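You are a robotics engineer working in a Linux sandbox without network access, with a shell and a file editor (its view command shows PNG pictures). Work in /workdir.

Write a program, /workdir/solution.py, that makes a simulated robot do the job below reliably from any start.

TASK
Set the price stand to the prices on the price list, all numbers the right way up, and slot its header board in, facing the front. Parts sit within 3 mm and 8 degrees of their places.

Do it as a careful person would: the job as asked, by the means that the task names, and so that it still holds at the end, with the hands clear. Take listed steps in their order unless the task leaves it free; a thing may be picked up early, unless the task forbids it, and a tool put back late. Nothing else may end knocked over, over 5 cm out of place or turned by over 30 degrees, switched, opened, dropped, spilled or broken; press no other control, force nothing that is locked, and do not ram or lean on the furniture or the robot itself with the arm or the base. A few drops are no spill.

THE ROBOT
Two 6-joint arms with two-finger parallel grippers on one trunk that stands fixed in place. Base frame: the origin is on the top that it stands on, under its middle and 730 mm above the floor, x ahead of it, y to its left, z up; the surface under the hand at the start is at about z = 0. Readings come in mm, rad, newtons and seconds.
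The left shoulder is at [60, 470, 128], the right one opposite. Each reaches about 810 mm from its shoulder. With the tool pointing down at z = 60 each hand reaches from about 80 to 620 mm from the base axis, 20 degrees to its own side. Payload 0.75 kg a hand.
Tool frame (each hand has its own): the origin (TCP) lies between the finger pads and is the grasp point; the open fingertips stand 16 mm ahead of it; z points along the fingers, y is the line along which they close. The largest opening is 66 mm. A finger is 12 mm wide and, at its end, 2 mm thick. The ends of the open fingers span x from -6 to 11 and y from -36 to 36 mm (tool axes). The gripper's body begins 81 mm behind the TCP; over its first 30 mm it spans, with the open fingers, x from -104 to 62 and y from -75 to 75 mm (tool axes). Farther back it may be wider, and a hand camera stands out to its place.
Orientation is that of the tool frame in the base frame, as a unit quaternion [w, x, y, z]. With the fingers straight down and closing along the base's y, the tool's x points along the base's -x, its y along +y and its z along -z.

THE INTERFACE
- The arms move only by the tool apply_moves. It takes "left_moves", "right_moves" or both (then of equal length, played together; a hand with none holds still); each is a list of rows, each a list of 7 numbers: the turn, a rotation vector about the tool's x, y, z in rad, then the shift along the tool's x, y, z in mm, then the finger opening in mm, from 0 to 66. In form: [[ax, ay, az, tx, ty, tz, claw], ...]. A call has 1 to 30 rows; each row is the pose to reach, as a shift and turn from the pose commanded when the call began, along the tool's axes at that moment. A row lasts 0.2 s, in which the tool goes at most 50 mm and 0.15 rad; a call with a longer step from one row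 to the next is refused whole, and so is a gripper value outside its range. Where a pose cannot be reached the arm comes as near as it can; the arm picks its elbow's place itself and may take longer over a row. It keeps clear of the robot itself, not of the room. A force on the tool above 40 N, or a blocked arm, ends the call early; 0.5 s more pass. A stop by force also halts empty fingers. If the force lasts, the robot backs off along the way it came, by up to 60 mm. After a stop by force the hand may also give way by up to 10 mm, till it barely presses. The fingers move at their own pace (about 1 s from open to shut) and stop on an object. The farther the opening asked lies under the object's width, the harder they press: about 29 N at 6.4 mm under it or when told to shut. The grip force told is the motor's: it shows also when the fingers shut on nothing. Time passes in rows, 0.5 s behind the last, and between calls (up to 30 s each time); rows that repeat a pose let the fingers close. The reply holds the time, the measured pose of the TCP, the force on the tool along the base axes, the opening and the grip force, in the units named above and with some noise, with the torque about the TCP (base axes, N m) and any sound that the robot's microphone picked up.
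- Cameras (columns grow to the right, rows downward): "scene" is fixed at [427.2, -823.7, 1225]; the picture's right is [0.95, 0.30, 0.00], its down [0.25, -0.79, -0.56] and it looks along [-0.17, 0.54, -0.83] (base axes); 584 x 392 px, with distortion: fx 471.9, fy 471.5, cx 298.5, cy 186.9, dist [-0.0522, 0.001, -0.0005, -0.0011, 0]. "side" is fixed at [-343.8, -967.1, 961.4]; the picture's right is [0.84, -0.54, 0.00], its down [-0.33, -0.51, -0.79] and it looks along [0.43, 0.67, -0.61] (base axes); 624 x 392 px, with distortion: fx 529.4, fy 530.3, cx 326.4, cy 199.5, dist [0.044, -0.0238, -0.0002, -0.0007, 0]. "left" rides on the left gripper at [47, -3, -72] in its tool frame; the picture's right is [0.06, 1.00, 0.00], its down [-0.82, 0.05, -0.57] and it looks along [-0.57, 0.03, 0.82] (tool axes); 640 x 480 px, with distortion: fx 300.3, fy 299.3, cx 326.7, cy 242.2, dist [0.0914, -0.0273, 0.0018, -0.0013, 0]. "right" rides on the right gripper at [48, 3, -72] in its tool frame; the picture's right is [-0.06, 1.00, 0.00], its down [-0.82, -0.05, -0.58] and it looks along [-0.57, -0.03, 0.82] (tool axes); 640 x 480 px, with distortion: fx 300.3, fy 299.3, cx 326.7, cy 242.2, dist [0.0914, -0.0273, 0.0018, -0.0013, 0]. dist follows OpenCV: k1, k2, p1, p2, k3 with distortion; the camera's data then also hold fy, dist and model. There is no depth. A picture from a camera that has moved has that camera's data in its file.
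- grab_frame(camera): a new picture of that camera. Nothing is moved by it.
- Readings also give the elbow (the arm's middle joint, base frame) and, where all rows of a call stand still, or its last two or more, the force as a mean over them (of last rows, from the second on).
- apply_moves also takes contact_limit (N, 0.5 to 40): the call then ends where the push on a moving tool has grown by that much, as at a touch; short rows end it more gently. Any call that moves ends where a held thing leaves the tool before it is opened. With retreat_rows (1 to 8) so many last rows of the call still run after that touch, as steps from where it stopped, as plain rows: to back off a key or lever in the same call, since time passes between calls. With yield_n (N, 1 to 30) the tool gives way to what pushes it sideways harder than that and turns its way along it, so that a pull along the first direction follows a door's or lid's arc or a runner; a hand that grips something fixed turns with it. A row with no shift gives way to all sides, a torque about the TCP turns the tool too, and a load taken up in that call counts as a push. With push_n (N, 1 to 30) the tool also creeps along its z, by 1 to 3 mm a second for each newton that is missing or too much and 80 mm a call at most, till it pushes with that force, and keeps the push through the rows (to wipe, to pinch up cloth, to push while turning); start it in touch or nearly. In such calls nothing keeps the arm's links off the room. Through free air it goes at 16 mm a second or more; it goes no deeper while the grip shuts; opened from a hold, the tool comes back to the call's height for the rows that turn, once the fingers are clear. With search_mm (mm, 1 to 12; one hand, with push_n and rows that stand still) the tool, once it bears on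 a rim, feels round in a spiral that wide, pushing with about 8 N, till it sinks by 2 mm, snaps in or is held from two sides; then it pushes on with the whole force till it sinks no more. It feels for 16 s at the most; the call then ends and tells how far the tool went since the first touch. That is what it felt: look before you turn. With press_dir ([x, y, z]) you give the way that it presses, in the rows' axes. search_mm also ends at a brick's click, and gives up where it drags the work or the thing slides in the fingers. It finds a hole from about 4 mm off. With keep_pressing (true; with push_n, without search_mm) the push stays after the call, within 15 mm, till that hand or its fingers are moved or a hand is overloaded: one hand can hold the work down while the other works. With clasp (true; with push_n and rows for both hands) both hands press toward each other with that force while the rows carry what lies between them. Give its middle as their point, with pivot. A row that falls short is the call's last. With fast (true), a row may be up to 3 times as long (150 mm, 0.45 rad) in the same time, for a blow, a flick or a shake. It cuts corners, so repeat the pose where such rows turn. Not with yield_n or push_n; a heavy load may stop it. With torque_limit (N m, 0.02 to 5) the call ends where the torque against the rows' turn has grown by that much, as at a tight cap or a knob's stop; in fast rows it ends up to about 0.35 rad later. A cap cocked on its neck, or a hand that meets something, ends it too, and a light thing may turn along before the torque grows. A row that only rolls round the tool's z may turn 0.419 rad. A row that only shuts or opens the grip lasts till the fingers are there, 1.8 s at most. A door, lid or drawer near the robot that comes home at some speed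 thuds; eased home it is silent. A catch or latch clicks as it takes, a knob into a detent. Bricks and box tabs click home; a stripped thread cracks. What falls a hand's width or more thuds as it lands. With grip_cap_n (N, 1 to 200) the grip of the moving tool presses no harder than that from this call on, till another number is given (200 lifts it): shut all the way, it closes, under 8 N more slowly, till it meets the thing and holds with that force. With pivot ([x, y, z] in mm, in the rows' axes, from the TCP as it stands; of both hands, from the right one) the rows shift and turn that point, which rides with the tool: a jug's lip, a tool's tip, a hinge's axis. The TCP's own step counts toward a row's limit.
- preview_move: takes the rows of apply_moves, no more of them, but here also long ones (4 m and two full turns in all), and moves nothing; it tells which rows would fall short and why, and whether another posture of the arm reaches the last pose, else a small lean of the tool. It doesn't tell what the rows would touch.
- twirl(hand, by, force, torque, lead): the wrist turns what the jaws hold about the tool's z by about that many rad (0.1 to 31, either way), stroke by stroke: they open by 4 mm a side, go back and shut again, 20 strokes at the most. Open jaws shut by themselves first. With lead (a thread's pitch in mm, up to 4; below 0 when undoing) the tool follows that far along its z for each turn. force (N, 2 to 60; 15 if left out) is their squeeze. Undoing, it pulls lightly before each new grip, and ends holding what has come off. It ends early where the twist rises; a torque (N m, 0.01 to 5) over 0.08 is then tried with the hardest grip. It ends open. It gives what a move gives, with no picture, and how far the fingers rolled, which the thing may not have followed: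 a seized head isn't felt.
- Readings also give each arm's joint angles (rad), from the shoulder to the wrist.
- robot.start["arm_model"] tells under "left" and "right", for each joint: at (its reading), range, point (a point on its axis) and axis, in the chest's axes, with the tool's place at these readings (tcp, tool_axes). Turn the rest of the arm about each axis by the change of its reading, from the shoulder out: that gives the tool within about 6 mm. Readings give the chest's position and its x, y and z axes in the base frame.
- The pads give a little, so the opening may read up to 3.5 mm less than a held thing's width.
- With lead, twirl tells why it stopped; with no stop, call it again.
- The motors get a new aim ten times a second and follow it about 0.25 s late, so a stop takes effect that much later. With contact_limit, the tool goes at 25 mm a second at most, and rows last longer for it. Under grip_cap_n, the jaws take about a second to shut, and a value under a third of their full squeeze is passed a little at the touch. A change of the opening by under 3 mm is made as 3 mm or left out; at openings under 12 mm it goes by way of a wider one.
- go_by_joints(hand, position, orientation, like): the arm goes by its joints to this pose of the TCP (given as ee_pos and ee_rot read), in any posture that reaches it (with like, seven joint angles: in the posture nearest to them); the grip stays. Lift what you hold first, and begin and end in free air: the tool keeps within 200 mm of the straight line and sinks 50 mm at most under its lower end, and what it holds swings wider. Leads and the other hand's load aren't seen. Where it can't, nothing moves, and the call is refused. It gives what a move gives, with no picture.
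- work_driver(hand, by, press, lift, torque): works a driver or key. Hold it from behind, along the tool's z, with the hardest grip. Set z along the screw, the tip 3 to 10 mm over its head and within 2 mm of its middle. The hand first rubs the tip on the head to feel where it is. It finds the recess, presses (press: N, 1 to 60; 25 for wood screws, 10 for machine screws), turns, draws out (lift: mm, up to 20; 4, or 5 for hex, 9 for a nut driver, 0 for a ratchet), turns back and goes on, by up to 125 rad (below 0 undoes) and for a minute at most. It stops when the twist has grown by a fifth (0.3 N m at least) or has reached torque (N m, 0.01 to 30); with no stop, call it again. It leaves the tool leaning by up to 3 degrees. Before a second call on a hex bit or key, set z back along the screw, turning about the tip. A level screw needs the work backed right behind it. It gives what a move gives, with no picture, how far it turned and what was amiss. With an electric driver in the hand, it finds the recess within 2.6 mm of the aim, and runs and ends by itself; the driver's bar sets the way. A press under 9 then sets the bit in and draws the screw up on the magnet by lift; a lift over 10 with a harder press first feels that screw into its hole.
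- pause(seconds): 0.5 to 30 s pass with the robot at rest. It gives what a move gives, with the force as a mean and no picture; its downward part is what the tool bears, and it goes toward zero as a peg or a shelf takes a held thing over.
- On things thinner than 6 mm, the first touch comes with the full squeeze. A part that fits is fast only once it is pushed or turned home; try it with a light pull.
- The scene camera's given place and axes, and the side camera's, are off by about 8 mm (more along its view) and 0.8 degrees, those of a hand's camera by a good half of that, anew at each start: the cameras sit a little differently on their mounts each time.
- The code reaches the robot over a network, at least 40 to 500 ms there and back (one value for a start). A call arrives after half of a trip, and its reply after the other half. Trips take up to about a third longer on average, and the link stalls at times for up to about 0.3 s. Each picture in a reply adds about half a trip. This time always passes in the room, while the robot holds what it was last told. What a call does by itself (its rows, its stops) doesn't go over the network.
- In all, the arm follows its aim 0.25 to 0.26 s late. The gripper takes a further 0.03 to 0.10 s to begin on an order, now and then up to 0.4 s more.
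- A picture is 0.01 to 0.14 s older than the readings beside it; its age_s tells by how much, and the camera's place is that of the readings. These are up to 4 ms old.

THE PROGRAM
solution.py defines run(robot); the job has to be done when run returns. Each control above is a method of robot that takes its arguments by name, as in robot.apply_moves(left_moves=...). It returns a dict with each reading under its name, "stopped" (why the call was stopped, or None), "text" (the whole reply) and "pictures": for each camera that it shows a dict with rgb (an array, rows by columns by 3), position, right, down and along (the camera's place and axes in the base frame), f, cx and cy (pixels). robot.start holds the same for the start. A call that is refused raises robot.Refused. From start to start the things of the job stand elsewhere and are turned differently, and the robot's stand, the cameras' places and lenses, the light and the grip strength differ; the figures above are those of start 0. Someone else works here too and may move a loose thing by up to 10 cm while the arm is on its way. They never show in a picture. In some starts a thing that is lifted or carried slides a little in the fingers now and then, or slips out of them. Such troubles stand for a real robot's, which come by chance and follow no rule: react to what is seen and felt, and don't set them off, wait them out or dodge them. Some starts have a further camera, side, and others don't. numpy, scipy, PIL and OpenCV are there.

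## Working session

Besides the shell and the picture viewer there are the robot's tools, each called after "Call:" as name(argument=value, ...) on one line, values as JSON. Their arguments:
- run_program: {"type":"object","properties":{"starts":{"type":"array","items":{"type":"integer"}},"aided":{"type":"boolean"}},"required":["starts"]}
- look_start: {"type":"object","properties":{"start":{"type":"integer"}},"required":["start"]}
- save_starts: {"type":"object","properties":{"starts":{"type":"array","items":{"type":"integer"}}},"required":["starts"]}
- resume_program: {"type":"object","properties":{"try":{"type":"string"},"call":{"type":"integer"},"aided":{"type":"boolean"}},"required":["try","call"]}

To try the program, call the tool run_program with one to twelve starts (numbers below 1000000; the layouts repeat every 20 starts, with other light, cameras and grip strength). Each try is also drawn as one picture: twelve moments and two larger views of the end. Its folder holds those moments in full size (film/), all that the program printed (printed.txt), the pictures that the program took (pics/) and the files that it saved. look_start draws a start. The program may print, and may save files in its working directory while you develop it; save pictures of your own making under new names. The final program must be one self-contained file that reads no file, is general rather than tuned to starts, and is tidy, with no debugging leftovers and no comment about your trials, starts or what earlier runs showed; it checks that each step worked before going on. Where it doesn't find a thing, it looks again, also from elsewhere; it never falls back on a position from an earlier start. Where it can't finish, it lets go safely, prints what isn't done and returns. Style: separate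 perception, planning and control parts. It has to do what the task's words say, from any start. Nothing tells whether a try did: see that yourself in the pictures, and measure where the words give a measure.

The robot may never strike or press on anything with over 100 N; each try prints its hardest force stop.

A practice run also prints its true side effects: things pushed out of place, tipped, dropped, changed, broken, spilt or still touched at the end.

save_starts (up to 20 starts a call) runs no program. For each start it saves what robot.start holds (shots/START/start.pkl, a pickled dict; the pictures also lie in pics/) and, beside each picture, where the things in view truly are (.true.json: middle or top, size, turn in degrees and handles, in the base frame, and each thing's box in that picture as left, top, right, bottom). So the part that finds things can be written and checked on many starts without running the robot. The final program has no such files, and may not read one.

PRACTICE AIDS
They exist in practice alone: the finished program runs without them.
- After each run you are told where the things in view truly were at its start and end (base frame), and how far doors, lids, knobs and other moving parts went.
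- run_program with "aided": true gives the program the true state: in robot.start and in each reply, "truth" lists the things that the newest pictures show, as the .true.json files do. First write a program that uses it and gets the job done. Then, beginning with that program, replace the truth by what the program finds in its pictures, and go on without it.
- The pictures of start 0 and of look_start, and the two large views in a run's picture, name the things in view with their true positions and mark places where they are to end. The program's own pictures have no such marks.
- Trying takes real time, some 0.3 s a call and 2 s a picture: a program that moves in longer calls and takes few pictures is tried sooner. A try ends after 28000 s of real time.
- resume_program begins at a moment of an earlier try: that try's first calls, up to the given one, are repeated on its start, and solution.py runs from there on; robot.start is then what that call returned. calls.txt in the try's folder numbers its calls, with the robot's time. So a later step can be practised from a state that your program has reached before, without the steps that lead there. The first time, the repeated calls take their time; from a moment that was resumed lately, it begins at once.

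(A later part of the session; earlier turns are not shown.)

View /workdir/v/final_ends.png

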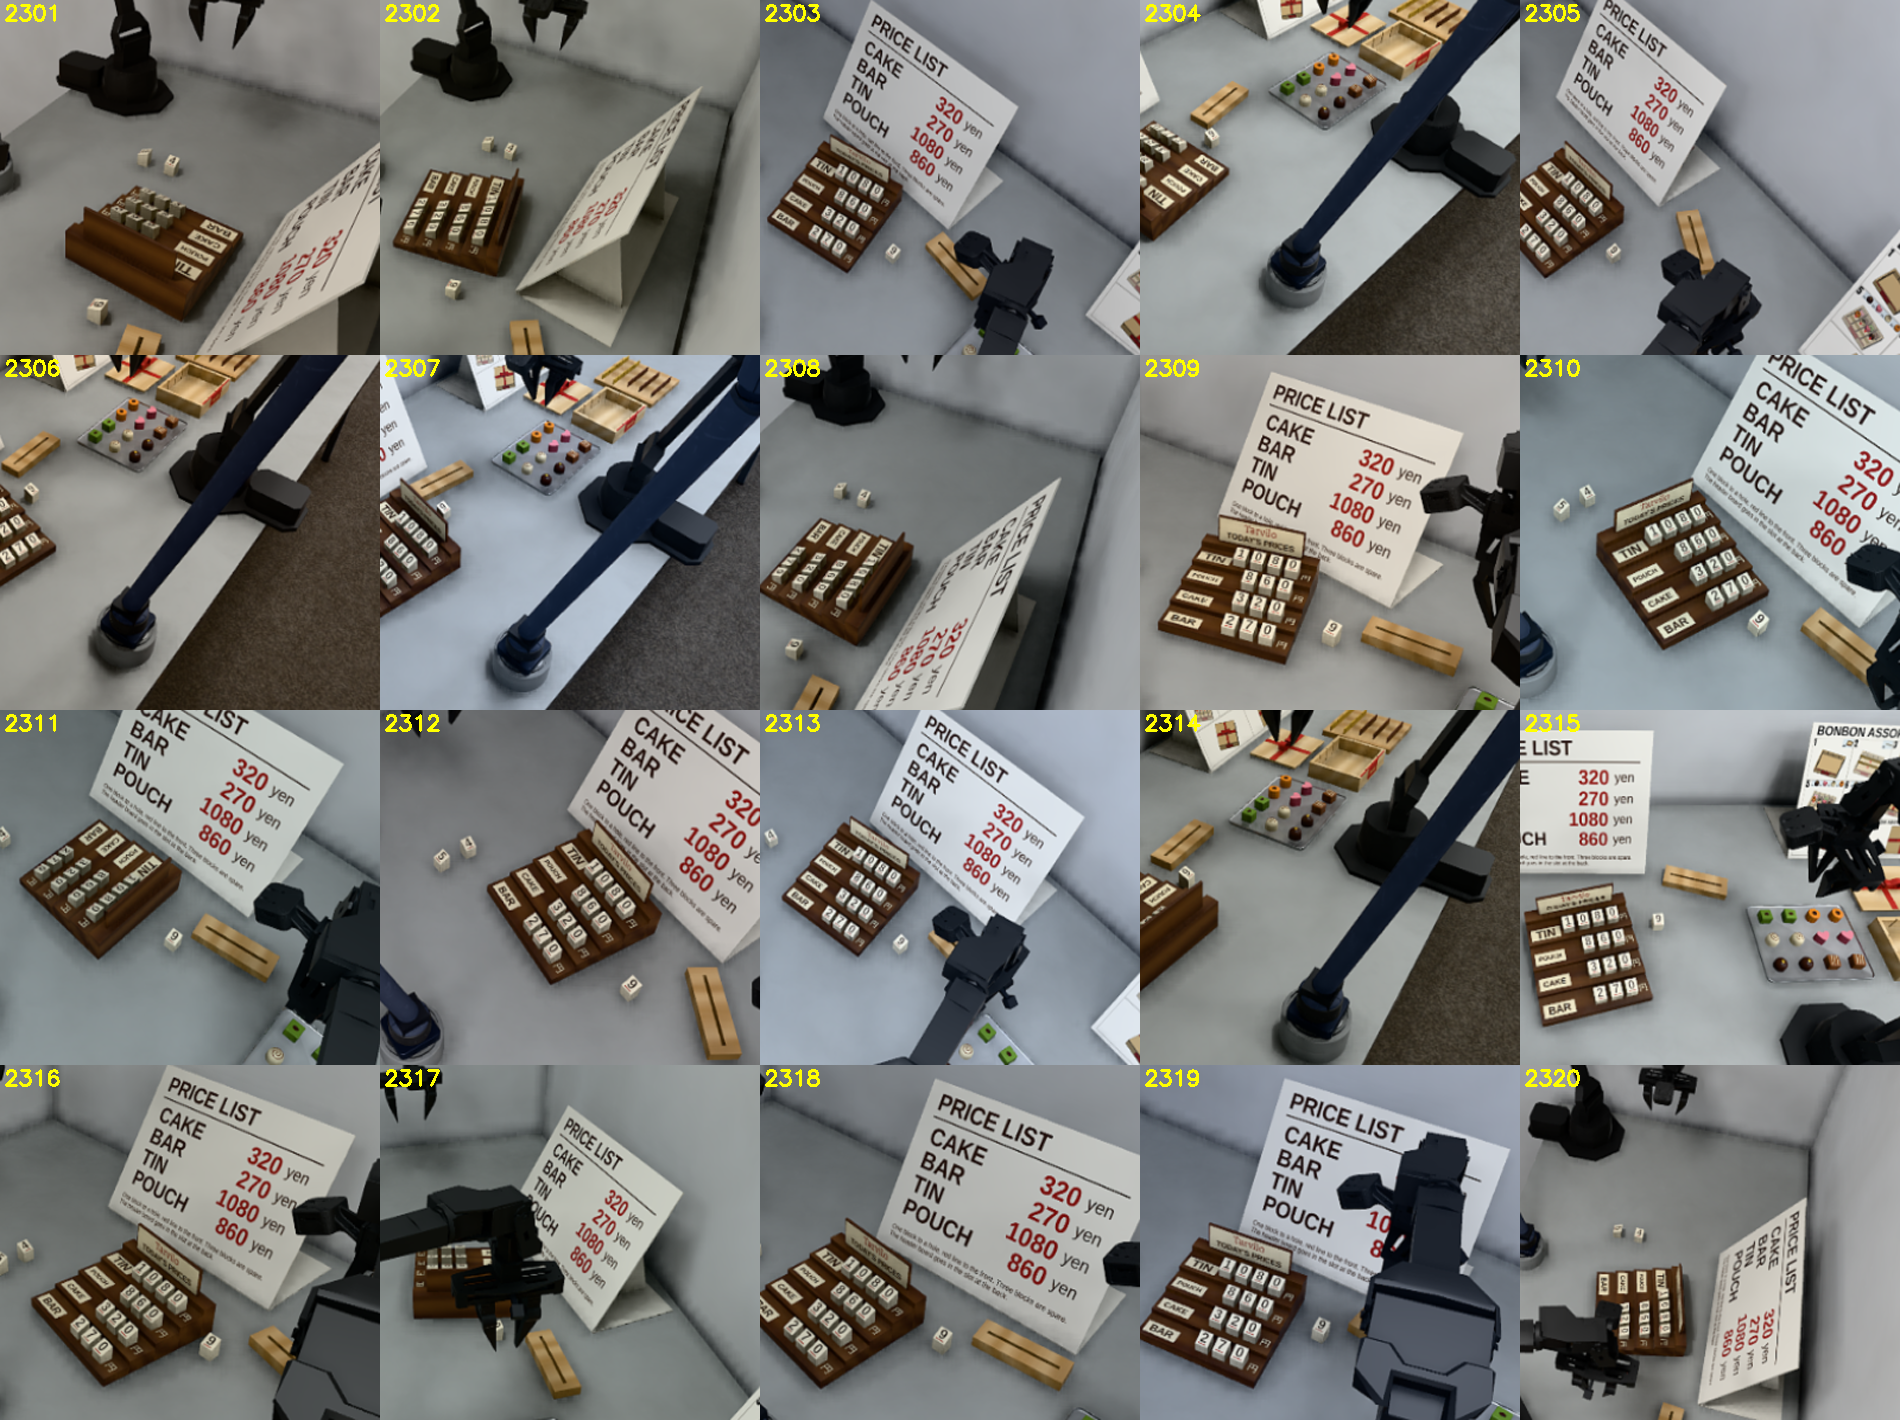

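```bash
cd /workdir && grep -n -B8 -A8 pause runs/044_start2318/calls.txt | sed -n 14,60p; ls runs/044_start2318/pics | head -8; for s in 043_start2304 043_start2310; do echo $s; awk '{printf "%s", ($4=="grab_frame"?"G":($4=="apply_moves"?".":"p"))} END{print ""}' runs/$s/calls.txt; done; for d in runs/04[34]_*; do echo -n "${d: -4} "; awk '{printf "%s", ($4=="grab_frame"?"G":($4=="apply_moves"?".":"p"))} END{print ""}' $d/calls.txt; done
```

```text
166-166 371.0 s grab_frame
167-167 379.4 s apply_moves
168-168 383.1 s apply_moves
169-169 383.3 s grab_frame
170-170 385.6 s apply_moves
171-171 387.3 s apply_moves
172-172 389.2 s apply_moves
173-173 390.9 s apply_moves
174:174 392.7 s pause
175-175 394.7 s apply_moves
176-176 396.6 s apply_moves
177-177 398.6 s apply_moves
178-178 399.5 s go_by_joints
179:179 400.7 s pause
180-180 407.5 s apply_moves
181-181 411.1 s apply_moves
182-182 411.3 s grab_frame
183-183 413.7 s apply_moves
184-184 415.5 s apply_moves
185-185 417.2 s apply_moves
186-186 418.9 s apply_moves
187-187 420.7 s apply_moves
000_left.json
000_left.png
000_right.json
000_right.png
000_scene.json
000_scene.png
000_side.json
000_side.png
043_start2304
pppp..G.G.G.G.G.G..G.G.G.G.G.G.G.......G......G..G.......G......G.G......G......G.G......G......G..G.......G......G..G.......G......G..G......G......G.G......G......G.G......G......G.G......G......G.G........G....G....G......G......G..G......G....G...G......G......G.G......G....G.G......G......G.G..G...G.G.......GG.G...........GG..GG...............GG..G..
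043_start2310
pppp..G.G.G.G.G.G..G.G.G.G.G.G..G.G..G.......G......G...G........G......G.G......G......G..G.......G......G..G......G......G..G......G......G.G......G......G.G......G......G..G......G......G..G......G......G.G......G......G.G.......G......G..G......G....G....G......G......G.G...G...G..G.......GG.G..........GG..GG............GG.GG..GG...GG.GG..GG...GG..G..
2301 pppp..G.G.G.G.G.G..G.G.G.G.G.G.G.G......G......G.G......G......G.G......G......G.G......G........G.G......G......G..G......G......G..G.......G......G..G.......G......G.G......G......G.G.......G......G..G.......G......G...G.......G......G...G......G....G..G......G......G.G.G.G...G.G.G.......GG..GG...GG..G..
2302 pppp..G.G.G.G.G.G..G.G.G.G.G.G.G......G......G.G......G......G..G......G......G..G......G.......G.G......G......G.G......G......G..G......G......G.G......G......G..G......G......G.G......G......G.G......G......G..G......G......G.G......G......G.G.G.G.......GG..GG...GG..G...
2303 pppp..G.G.G.G.G.G..G.G.G.G.G.G.G.G.G......G......G.G......G......G.G......G......G..G......G......G.G......G......G.G.......G......G..G.......G......G...G......G.......G.G......G......G.G......G......G.G......G......G..G......G......G.G.......G.....G..G.G..G......G......G.G.G..G.G......GG..GG...GG..G...
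2304 pppp..G.G.G.G.G.G..G.G.G.G.G.G.G.......G......G..G.......G......G.G......G......G.G......G......G..G.......G......G..G.......G......G..G......G......G.G......G......G.G......G......G.G......G......G.G........G....G....G......G......G..G......G....G...G......G......G.G......G....G.G......G......G.G..G...G.G.......GG.G...........GG..GG...............GG..G..
2305 pppp..G.G.G.G.G.G..G.G.G.G.G.G.G.......G......G.G......G.......G..G......G......G.G......G......G.G......G......G.G......G......G..G......G......G...G......G......G.G......G......G.G......G......G.G......G......G.G......G......G..G.......G....G....G.......G......G.G...G..G.......GG..GG...GG..G...
2306 pppp..G.G.G.G.G.G..G.G.G.G.G.G.G......G......G.G......G......G..G.......G......G..G.......G......G.G......G......G.G......G......G...G......G......G...G.......G......G.G......G......G..G......G......G.G......G......G.G......G......G.G......G......G.G.G.G......GG..GG...GG..G...
2307 pppp..G.G.G.G.G.G..G.G.G.G.G.G.G.G......G......G.G......G......G..G.......G......G..G.......G......G..G......G......G.G.......G......G..G......G.......G.G.......G.G........G..G.......G......G.G.......G......G..G......G......G..G......G......G..G.......G....G....G......G......G.G.G..G..G........GG..GG...GG..G..
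2308 pppp..G.G.G.G.G.G..G.G.G.G.G.G.G......G......G..G.......G......G.G......G......G.G......G......G....G......G......G.G......G......G.G......G......G.G......G......G..G......G......G.G......G......G.G......G......G.G......G......G..G.......G....G..G......G......G.G.G.G......GG..GG...GG..G...
2309 pppp..G.G.G.G.G.G..G.G.G.G.G.G.G.......G......G.G......G......G.G......G......G..G......G.......G..G.G......G......G.G......G......G..G......G......G.G......G......G.G......G......G.G......G.............G..G......G......G.G......G......G.G......G......G.G.G.G.G......GG..GG...GG..G...
2310 pppp..G.G.G.G.G.G..G.G.G.G.G.G..G.G..G.......G......G...G........G......G.G......G......G..G.......G......G..G......G......G..G......G......G.G......G......G.G......G......G..G......G......G..G......G......G.G......G......G.G.......G......G..G......G....G....G......G......G.G...G...G..G.......GG.G..........GG..GG............GG.GG..GG...GG.GG..GG...GG..G..
2311 pppp..G.G.G.G.G.G..G.G.G.G.G.G.G.G......G......G.G......G......G..G.......G......G..G.......G.......G.G......G......G.G......G......G.G.......G......G...G.......G......G..G.......G......G..G......G......G.G.......G......G.G......G......G.G......G....G....G.......G.......G.G.G..G.G......GG..GG...GG..G..
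2312 pppp..G.G.G.G.G.G..G.G.G.G.G.G..G........G......G.G......G......G.G......G......G.G.......G......G.G......G......G.G......G......G...G......G......G.G......G......G.G......G......G.G......G............G......G..G......G......G.G......G......G.G......G....G..G......G......G.G.G..G.G......GG..GG.........GG..G...
2313 pppp..G.G.G.G.G.G..G.G.G.G.G.G..G......G.......G.G......G........G.G......G......G.G.......G......G..G......G......G.G......G......G...G......G.......G.G......G......G.G......G......G.G......G......G.G......G............G......G.G......G......G..G.G......G......G.G.G.G......GG..GG...GG..G...
2314 pppp..G.G.G.G.G.G..G.G.G.G.G.G.G.......G......G..G.......G......G.G......G......G.G......G......G.G......G......G.G......G......G...G.......G......G..G......G......G.G.......G......G.G.......G......G..G.......G............G......G.G......G......G.G......G......G..G.G.G.G.......GG..GG...GG..G..
2315 pppp..G.G.G.G.G.G..G.G.G.G.G.G.G......G......G..G......G......G.G......G......G.G......G......G.G......G......G.G......G......G..G......G......G.G......G......G.G......G......G..G......G......G.G......G......G..G......G......G.G......G......G.G.G.G.G......GG..GG...GG..G...
2316 pppp..G.G.G.G.G.G..G.G.G.G.G.G.G.......G......G.G......G......G..G......G......G..G.......G......G.G......G......G.G......G......G...G......G......G.G......G......G.G......G......G.G......G......G.G......G......G.G......G......G.G......G......G.G.G.G..G......GG..GG...GG..G...
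2317 pppp..G.G.G.G.G.G..G.G.G.G.G.G.G.G.G......G......G..G.......G......G.G.......G......G..G.......G......G..G......G......G..G......G......G..G.......G......G.G......G..................G..G.......G..........G..G.......G......G.G.......G......G.G.......G......G.G......G....G....G........G......G.G.G..G.G.......GG..GG...GG..G..
2318 pppp..G.G.G.G.G.G..G.G.G.G.G.G.G......G......G.G.......G......G.G.G.G......G......G.G......G......G.G......G......G.G......G......G..G.......G.......G.G......G......G..G....p...pp..G......G...G......G......G.G......G......G.G......G......G.G......G......G..G.G..G..G......GG..GG...GG..G...
2319 pppp..G.G.G.G.G.G..G.G.G.G.G.G.G......G......G.G.......G.........G.G......G......G....G......G......G.G......G......G.G......G......G..G......G......G.G......G......G..G......G......G.G......G......G.G......G......G.G......G......G..G......G....G..G.......G......G.G.G.G......GG..GG...GG..G..
2320 pppp..G.G.G.G.G.G..G.G.G.G.G.G.G......G......G.G......G................G...G......G......G.G......G......G.G......G......G.G......G......G.G......G......G.G......G......G..G......G......G..G......G......G..G.......G....G...G......G......G..G.......G....G...G......G......G.G......G......G.G.G.G.G......GG..GG...GG..G...
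```

```bash
cd /workdir && cat parts/75_board.py; ls runs/043_start2310/pics | grep png | tail -26 | tr '\n' ' '; python3 - <<'P'
import glob,cv2,numpy as np
def mont(fs,out,cols,sz):
    t=[]
    for f in fs:
        c=cv2.resize(cv2.imread(f),sz,interpolation=cv2.INTER_AREA); cv2.putText(c,f.split('/')[-1][:-4],(4,18),0,.6,(0,255,255),2); t.append(c)
    while len(t)%cols: t.append(t[0]*0)
    cv2.imwrite(out,np.vstack([np.hstack(t[i:i+cols]) for i in range(0,len(t),cols)]))
mont(sorted(glob.glob('runs/043_start2310/pics/*.png'))[-24:],'v/b2310.png',5,(384,288))
fs=sorted(glob.glob('runs/044_start2318/pics/*.png'))[4:]
n=sum(1 for l in open('runs/044_start2318/calls.txt') if 'grab' in l and int(l.split()[0])<=169)
mont(fs[n-2:n+2],'v/b2318.png',2,(640,480))
P
```

```text
# ======================================================================
# The job: slotting the header board in
# ======================================================================

class BoardSetter(Setter):
    """Brings the header board into its slot, with the free hand's camera looking on."""

    HOLDS, LEAVING_GAPS = FACE_HOLDS + EDGE_HOLDS, PINCHING

    def __init__(self, worker):
        super().__init__(worker)
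        self.lost_at = None

    @property
    def seat(self):
        return self.scene.stand @ STAND.seat(SLOT)

    def undone(self):
        return [] if SLOT in self.scene.seated else [f"the {BOARD.NAME}"]

    def watch(self, hand, places, doubt):
        """Has a free hand photograph the board's face near one of some places, and returns the Fit or None."""
        worker, scene, place = self.worker, self.scene, places[0]
        for side in [None] * (hand not in worker.parked) + [0, 35, -35, 60, -60]:
            with suppress(Setback):
                if side is not None:
                    sight = place[:3, :3] @ turn((0, 0, side * DEG)) @ (0, 0.85, -0.53)
                    worker.face(hand, carry(place, (0, 0, 25)), sight, 250, (0, 0.05, 1))
                worker.look(hand)
                for guess in places:
                    if fit := scene.track(BOARD, scene.views(1)[0], guess, doubt + spread(1, 3), (24, 16, 10, 6, 3, 2)):
                        return fit
        return None

    def along_top(self, place, doubt, reaches):
        """The board's place, corrected sideways by its upper edge in the latest picture; None if it isn't there."""
        view = self.scene.views(1)[0]
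        fit = self.scene.track(BOARD_TOP, view, place, doubt + spread(0.3, 0.5), reaches)
        if fit is None:
            return None
        unsure = spread_about(shift(0, 0, BOARD.HEIGHT), (10, 10, 0.1), (30, 0.1, 30))
        return blend(place, doubt, view.camera @ fit.seen_as, fit.information_with(unsure))[0]

    def from_hold(self, hold, place, doubt, reaches):
        """The board's place as the camera of a hand at or near a hold last saw it; None if it isn't there."""
        if by_faces(hold):
            return self.along_top(place, doubt, reaches)
        place, _, fit = refit_stray(self.scene.views(1)[0], BOARD.all_edges, place,
                                    doubt + spread_about(hold.tool, 3, 3),
                                    self.scene.solids([BOARD]), (30, 20, 12, 6, 3, 2))
        return place if len(fit.agreeing) >= 15 and fit.share > 0.5 else None

    def measure_load(self, hand):
        """Finds how the board lies in the hand, and returns the stand's place as seen from
        that hand, or else from the other; None if neither sees it."""
        scene, load = self.scene, hand.load
        looseness = 1 if by_faces(load.hold) else 10
        doubt = spread_about(load.pad, (0.3 * looseness, 10, 0.5 * looseness), (6, 0.4 * looseness, 6))
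        fit = self.watch(self.worker.other(hand),
                         [hand.tool @ load.in_hand @ slide for slide in load.slides(18, 18)], doubt)
        if fit is None:
            raise Setback("the board's face can't be seen")
        from_other = inverse(scene.views(1)[0].camera @ fit.seen_as)
        stands = [scene.stand_as_last_seen()]
        self.worker.look(hand)
        stands.append(scene.stand_as_last_seen())
        linked = all(stand is not None for stand in stands)
        seen = stands[1] @ inverse(from_other @ stands[0]) if linked else inverse(from_other)
        unsure = (spread_about(shift(0, 0, 37), (3, 0.2, 1), 0.4 if linked else 3)
                  + doubt_of(fit.seen_as, spread(0, (0, 0, 5))))
        place, doubt = blend(hand.tool @ load.in_hand, doubt, seen, fit.information_with(unsure))
        better = self.from_hold(load.hold, place, doubt, (6, 3, 2))
        load.in_hand = inverse(hand.tool) @ (place if better is None else better)
        return stands[0] if stands[1] is None else stands[1]

    def straddle(self, hand, place, grip, way):
        """Comes from the direction `way` to a hold on the board, and pinches it."""
        self.worker.travel(hand, shift(*50 * way) @ place @ grip.hold.tool, grip.opening)
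        self.worker.look(hand)
        sightings = (self.from_hold(grip.hold, place @ shift(0, aside), spread((0.5, 0.5, 3), (4, 5, 2)),
                                    (20, 12, 6, 3, 2))
                     for aside in (0, -10, 10))
        place = next((seen for seen in sightings if seen is not None), None)
        if place is None:
            raise Setback("the board has gone")
        tool = place @ grip.hold.tool
        hand.follow([shift(*distance * way) @ tool for distance in (45, 40)])
        arrived = hand.follow([shift(*distance * way) @ tool for distance in (30, 20, 10, 0)], contact_limit=15)
        if arrived and not close(hand.tool, tool, 2, 3):
            hand.steer(tool)
        if close(hand.tool, tool, 4, 3):
            hand.set_fingers(0)
        if not max(grip.hold.width - 4, 2.5) < hand.width < grip.hold.width + 1.5:
            self.withdraw(hand, grip.opening, way)
            raise Setback("the board wasn't gripped")
        in_hand = inverse(grip.hold.tool)
        in_hand[[0, 2], 3] = (inverse(hand.tool) @ place)[[0, 2], 3]
        hand.load = Load(BOARD, in_hand, hand.width)

    @staticmethod
    def withdraw(hand, opening, way):
        hand.set_fingers(opening)
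        hand.follow([shift(*distance * way) @ hand.tool for distance in (4, 15, 30, 45, 55)])

    def plan(self, takes):
        """A Transfer to the slot, to a hand that can slot the board in, or else just to the other hand."""
        room = self.room(BOARD)
        leaves = self.grips(room, self.seat, PINCHING)
        anyhow = [Grip(model, hold, astride(hold), -hold.cost) for model in self.worker.models for hold in FACE_HOLDS]
        direct = direct_transfer(takes, leaves)
        plan = leaves and (direct if direct and direct.cost < 4 else
                           handed_transfer(room, takes, leaves) or direct or handed_transfer(room, takes, anyhow))
        if not plan:
            raise Stuck("the board or its slot is out of reach")
        return plan

    def find_in_holder(self):
        worker, scene = self.worker, self.scene
        worker.look_at(carry(scene.board, (0, 0, 35)), unit(scene.board[:3, 1] - UP), 230)
        if scene.as_last_seen(scene.fixtures[BOARD]) is None:
            worker.locate(BOARD, scene.board[:3, 3])

    def find_fallen(self):
        """Looks from several sides where the board was lost, and then toward its holder and its slot."""
        worker, scene = self.worker, self.scene
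        scene.unmap_board()
        for near in [self.lost_at] + [between(self.lost_at, end, part) for part in (0.4, 0.8)
                                      for end in (scene.holder_place, self.seat)]:
            point, yaw = np.array([*near[:2, 3], 45]), yaw_of(near)
            count = sum(worker.look_at(point, turn((0, 0, yaw + angle * DEG)) @ (0, 0.64, -0.77), 280, (0, -0.25, 1))
                        for angle in (-50, 0, 50, 180))
            scene.map_fallen_board(point, yaw, max(count, 2))
            if scene.board is not None:
                self.lost_at = scene.board
                return
        raise Stuck("the board has fallen and isn't to be seen")

    def take(self):
        """Picks the board up, unless it sits in its slot, and gets it into a hand that can slot it in."""
        worker, scene = self.worker, self.scene
        (self.find_in_holder if self.lost_at is None else self.find_fallen)()
        if close(scene.board, self.seat, 4, 2.5):
            scene.unmap_board()
            scene.seated[SLOT] = BOARD
            return
        room = self.room(BOARD)
        plan = self.plan(self.grips(room, scene.board, PINCHING)
                         or self.grips(room, scene.board, (*PINCHING, 7), strict=False))
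        hand, tool = worker.hand_of(plan.take), scene.board @ plan.take.hold.tool
        self.tried.append((hand.model, tool))
        worker.park(worker.other(hand))
        self.straddle(hand, scene.board, plan.take, way_up(tool))
        scene.unmap_board()
        hand.rise(35)
        if plan.via is not None:
            self.hand_over(hand, plan)

    def hand_over(self, hand, plan):
        worker, other = self.worker, self.worker.other(hand)
        worker.go(hand, plan.via @ inverse(hand.load.in_hand))
        with suppress(Setback):
            self.measure_load(hand)
        place = hand.tool @ hand.load.in_hand
        self.straddle(other, place, plan.leave, -(place @ plan.leave.hold.tool)[:3, 2])
        self.withdraw(hand, astride(hand.load.hold), -hand.tool[:3, 2])
        worker.park(hand)

    def insert(self, hand):
        worker, scene = self.worker, self.scene
        worker.go(hand, raised(scene.stand @ STAND.SLOT_MOUTH, 32) @ hand.load.hold.tool)
        for _ in range(12):
            stand = self.measure_load(hand)
            if stand is None:
                hand.rise(40)
                worker.locate(STAND, scene.stand[:3, 3])
                return
            mouth, seat, place = stand @ STAND.SLOT_MOUTH, stand @ STAND.seat(SLOT), hand.tool @ hand.load.in_hand
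            grip = self.leaving(hand, seat)
            if grip is None or not close(place, mouth, 50, 15):
                break
            if close(place, seat, 3, 2):
                self.let_go(hand, grip.opening)
                self.inspect(worker.other(hand))
                return
            if place[2, 3] > mouth[2, 3] + 15:
                hand.home_in(mouth @ inverse(hand.load.in_hand), 6)
            elif place[2, 3] > mouth[2, 3] + 1 and close(place, mouth, 12, 1):
                hand.steer(raised(mouth, 2) @ inverse(hand.load.in_hand))
                if not self.sink(hand, mouth, STAND.SLOT_DEPTH):
                    hand.rise(30)
            else:
                hand.rise(35)
        raise Setback("the board didn't go in")

    def inspect(self, hand):
        """The board counts as seated if a free hand sees it so, and else as lost."""
        scene = self.scene
        fit = self.watch(hand, [self.seat], spread(2, 3))
        stand = scene.stand_as_last_seen()
        if fit and stand is not None:
            seat, seen = stand @ STAND.seat(SLOT), scene.views(1)[0].camera @ fit.seen_as
            information = fit.information_with(doubt_of(fit.seen_as, spread(0, (0, 0, 5))))
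            play = spread((0.5, 5, 0.3), (2, 0.4, 5))
            if close(seen, seat, 10, 6) and close(blend(seat, play, seen, information)[0], seat, 2.5, 3):
                scene.seated[SLOT] = BOARD
                return
        self.lost_at = self.seat

    def put_aside(self, hand):
        """Lowers the board into its holder again, or else onto the bare table, and lets go."""
        room, spots = self.room(), self.scene.table.bare_spots()
        rests = [np.eye(4)] + [pose(turn((side * math.pi / 2, 0, 0)), 7 * UP) for side in (-1, 1)]
        on_table = (flat_pose(x, y, yaw) @ rest
                    for rest in rests for x, y in spots for yaw in np.arange(0, 360, 45) * DEG)
        for place in itertools.chain((self.scene.holder_place @ flat_pose(0, 0, yaw) for yaw in (0, math.pi)),
                                     (place for place in on_table
                                      if room.clearance([(BOARD.solid, place, 0.0)], table=False) > 20)):
            if grip := self.leaving(hand, place, room):
                tool = place @ hand.load.hold.tool
                self.worker.go(hand, raised(tool, 45))
                hand.home_in(tool, 14)
                hand.feel_down(tool, (2.5, 4))
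                self.let_go(hand, grip.opening)
                return

    def run(self):
        for _ in range(12):
            if SLOT in self.scene.seated:
                return
            hand = next((hand for hand in self.worker.hands if hand.load), None)
            try:
                if hand is None:
                    self.take()
                elif self.leaving(hand, self.seat):
                    self.insert(hand)
                else:
                    self.hand_over(hand, self.plan([Grip(hand.model, hand.load.hold, 0.0, 0.0)]))
            except Setback:
                continue
            except Dropped as drop:
                self.lost_at = drop.place
        raise Stuck("too many steps have failed")
316_right.png 321_left.png 325_right.png 328_right.png 337_left.png 338_right.png 340_left.png 352_right.png 353_left.png 356_right.png 357_left.png 370_right.png 371_left.png 374_right.png 375_left.png 378_right.png 379_left.png 383_right.png 384_left.png 386_right.png 387_left.png 390_right.png 391_left.png 395_right.png 396_left.png 399_right.png 
```

View /workdir/v/b2310.png

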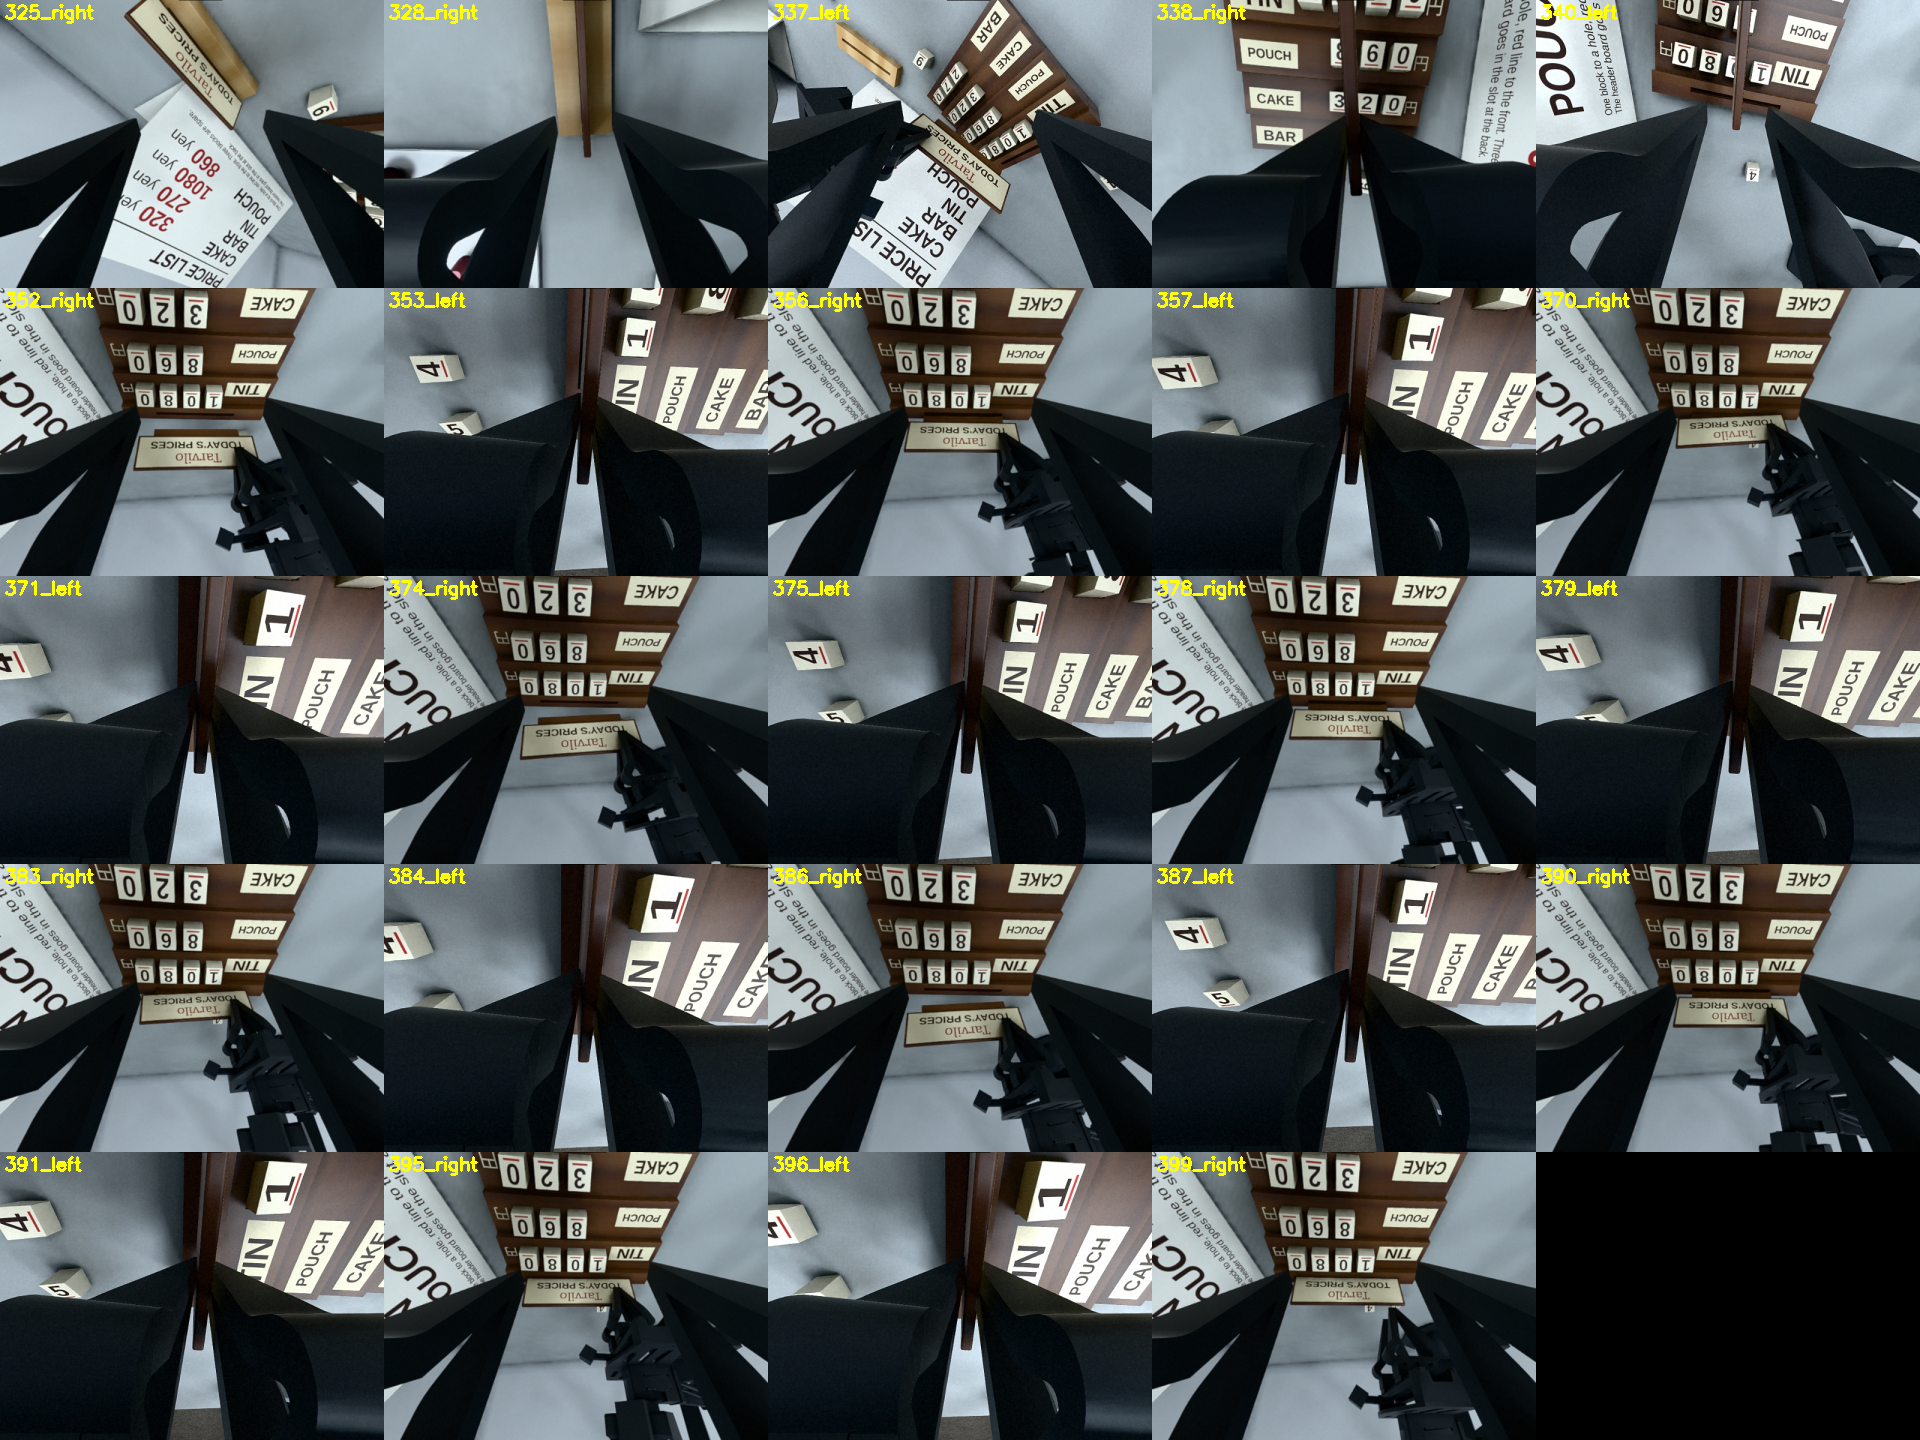

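View /workdir/v/b2318.png

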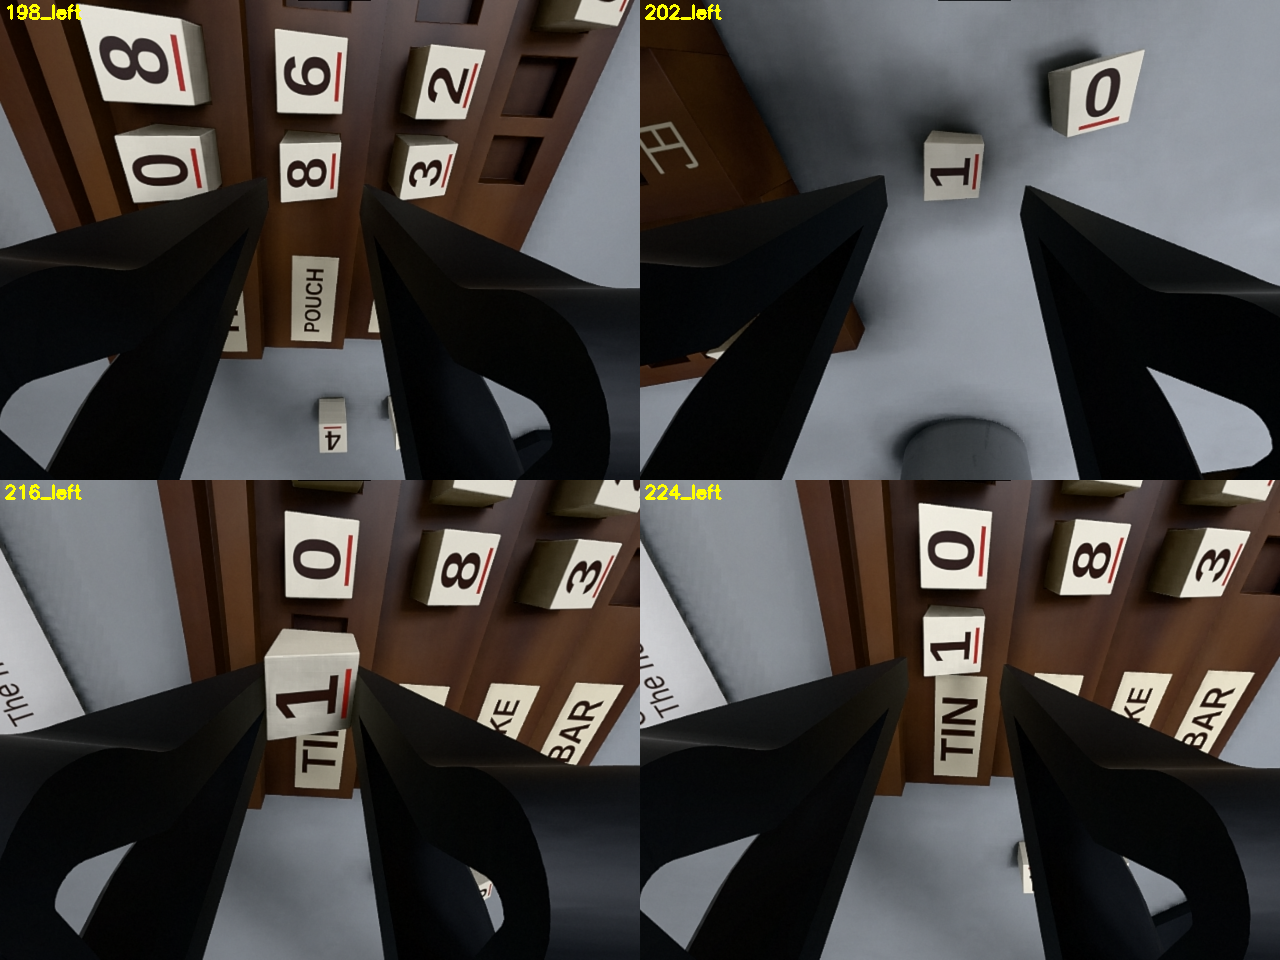

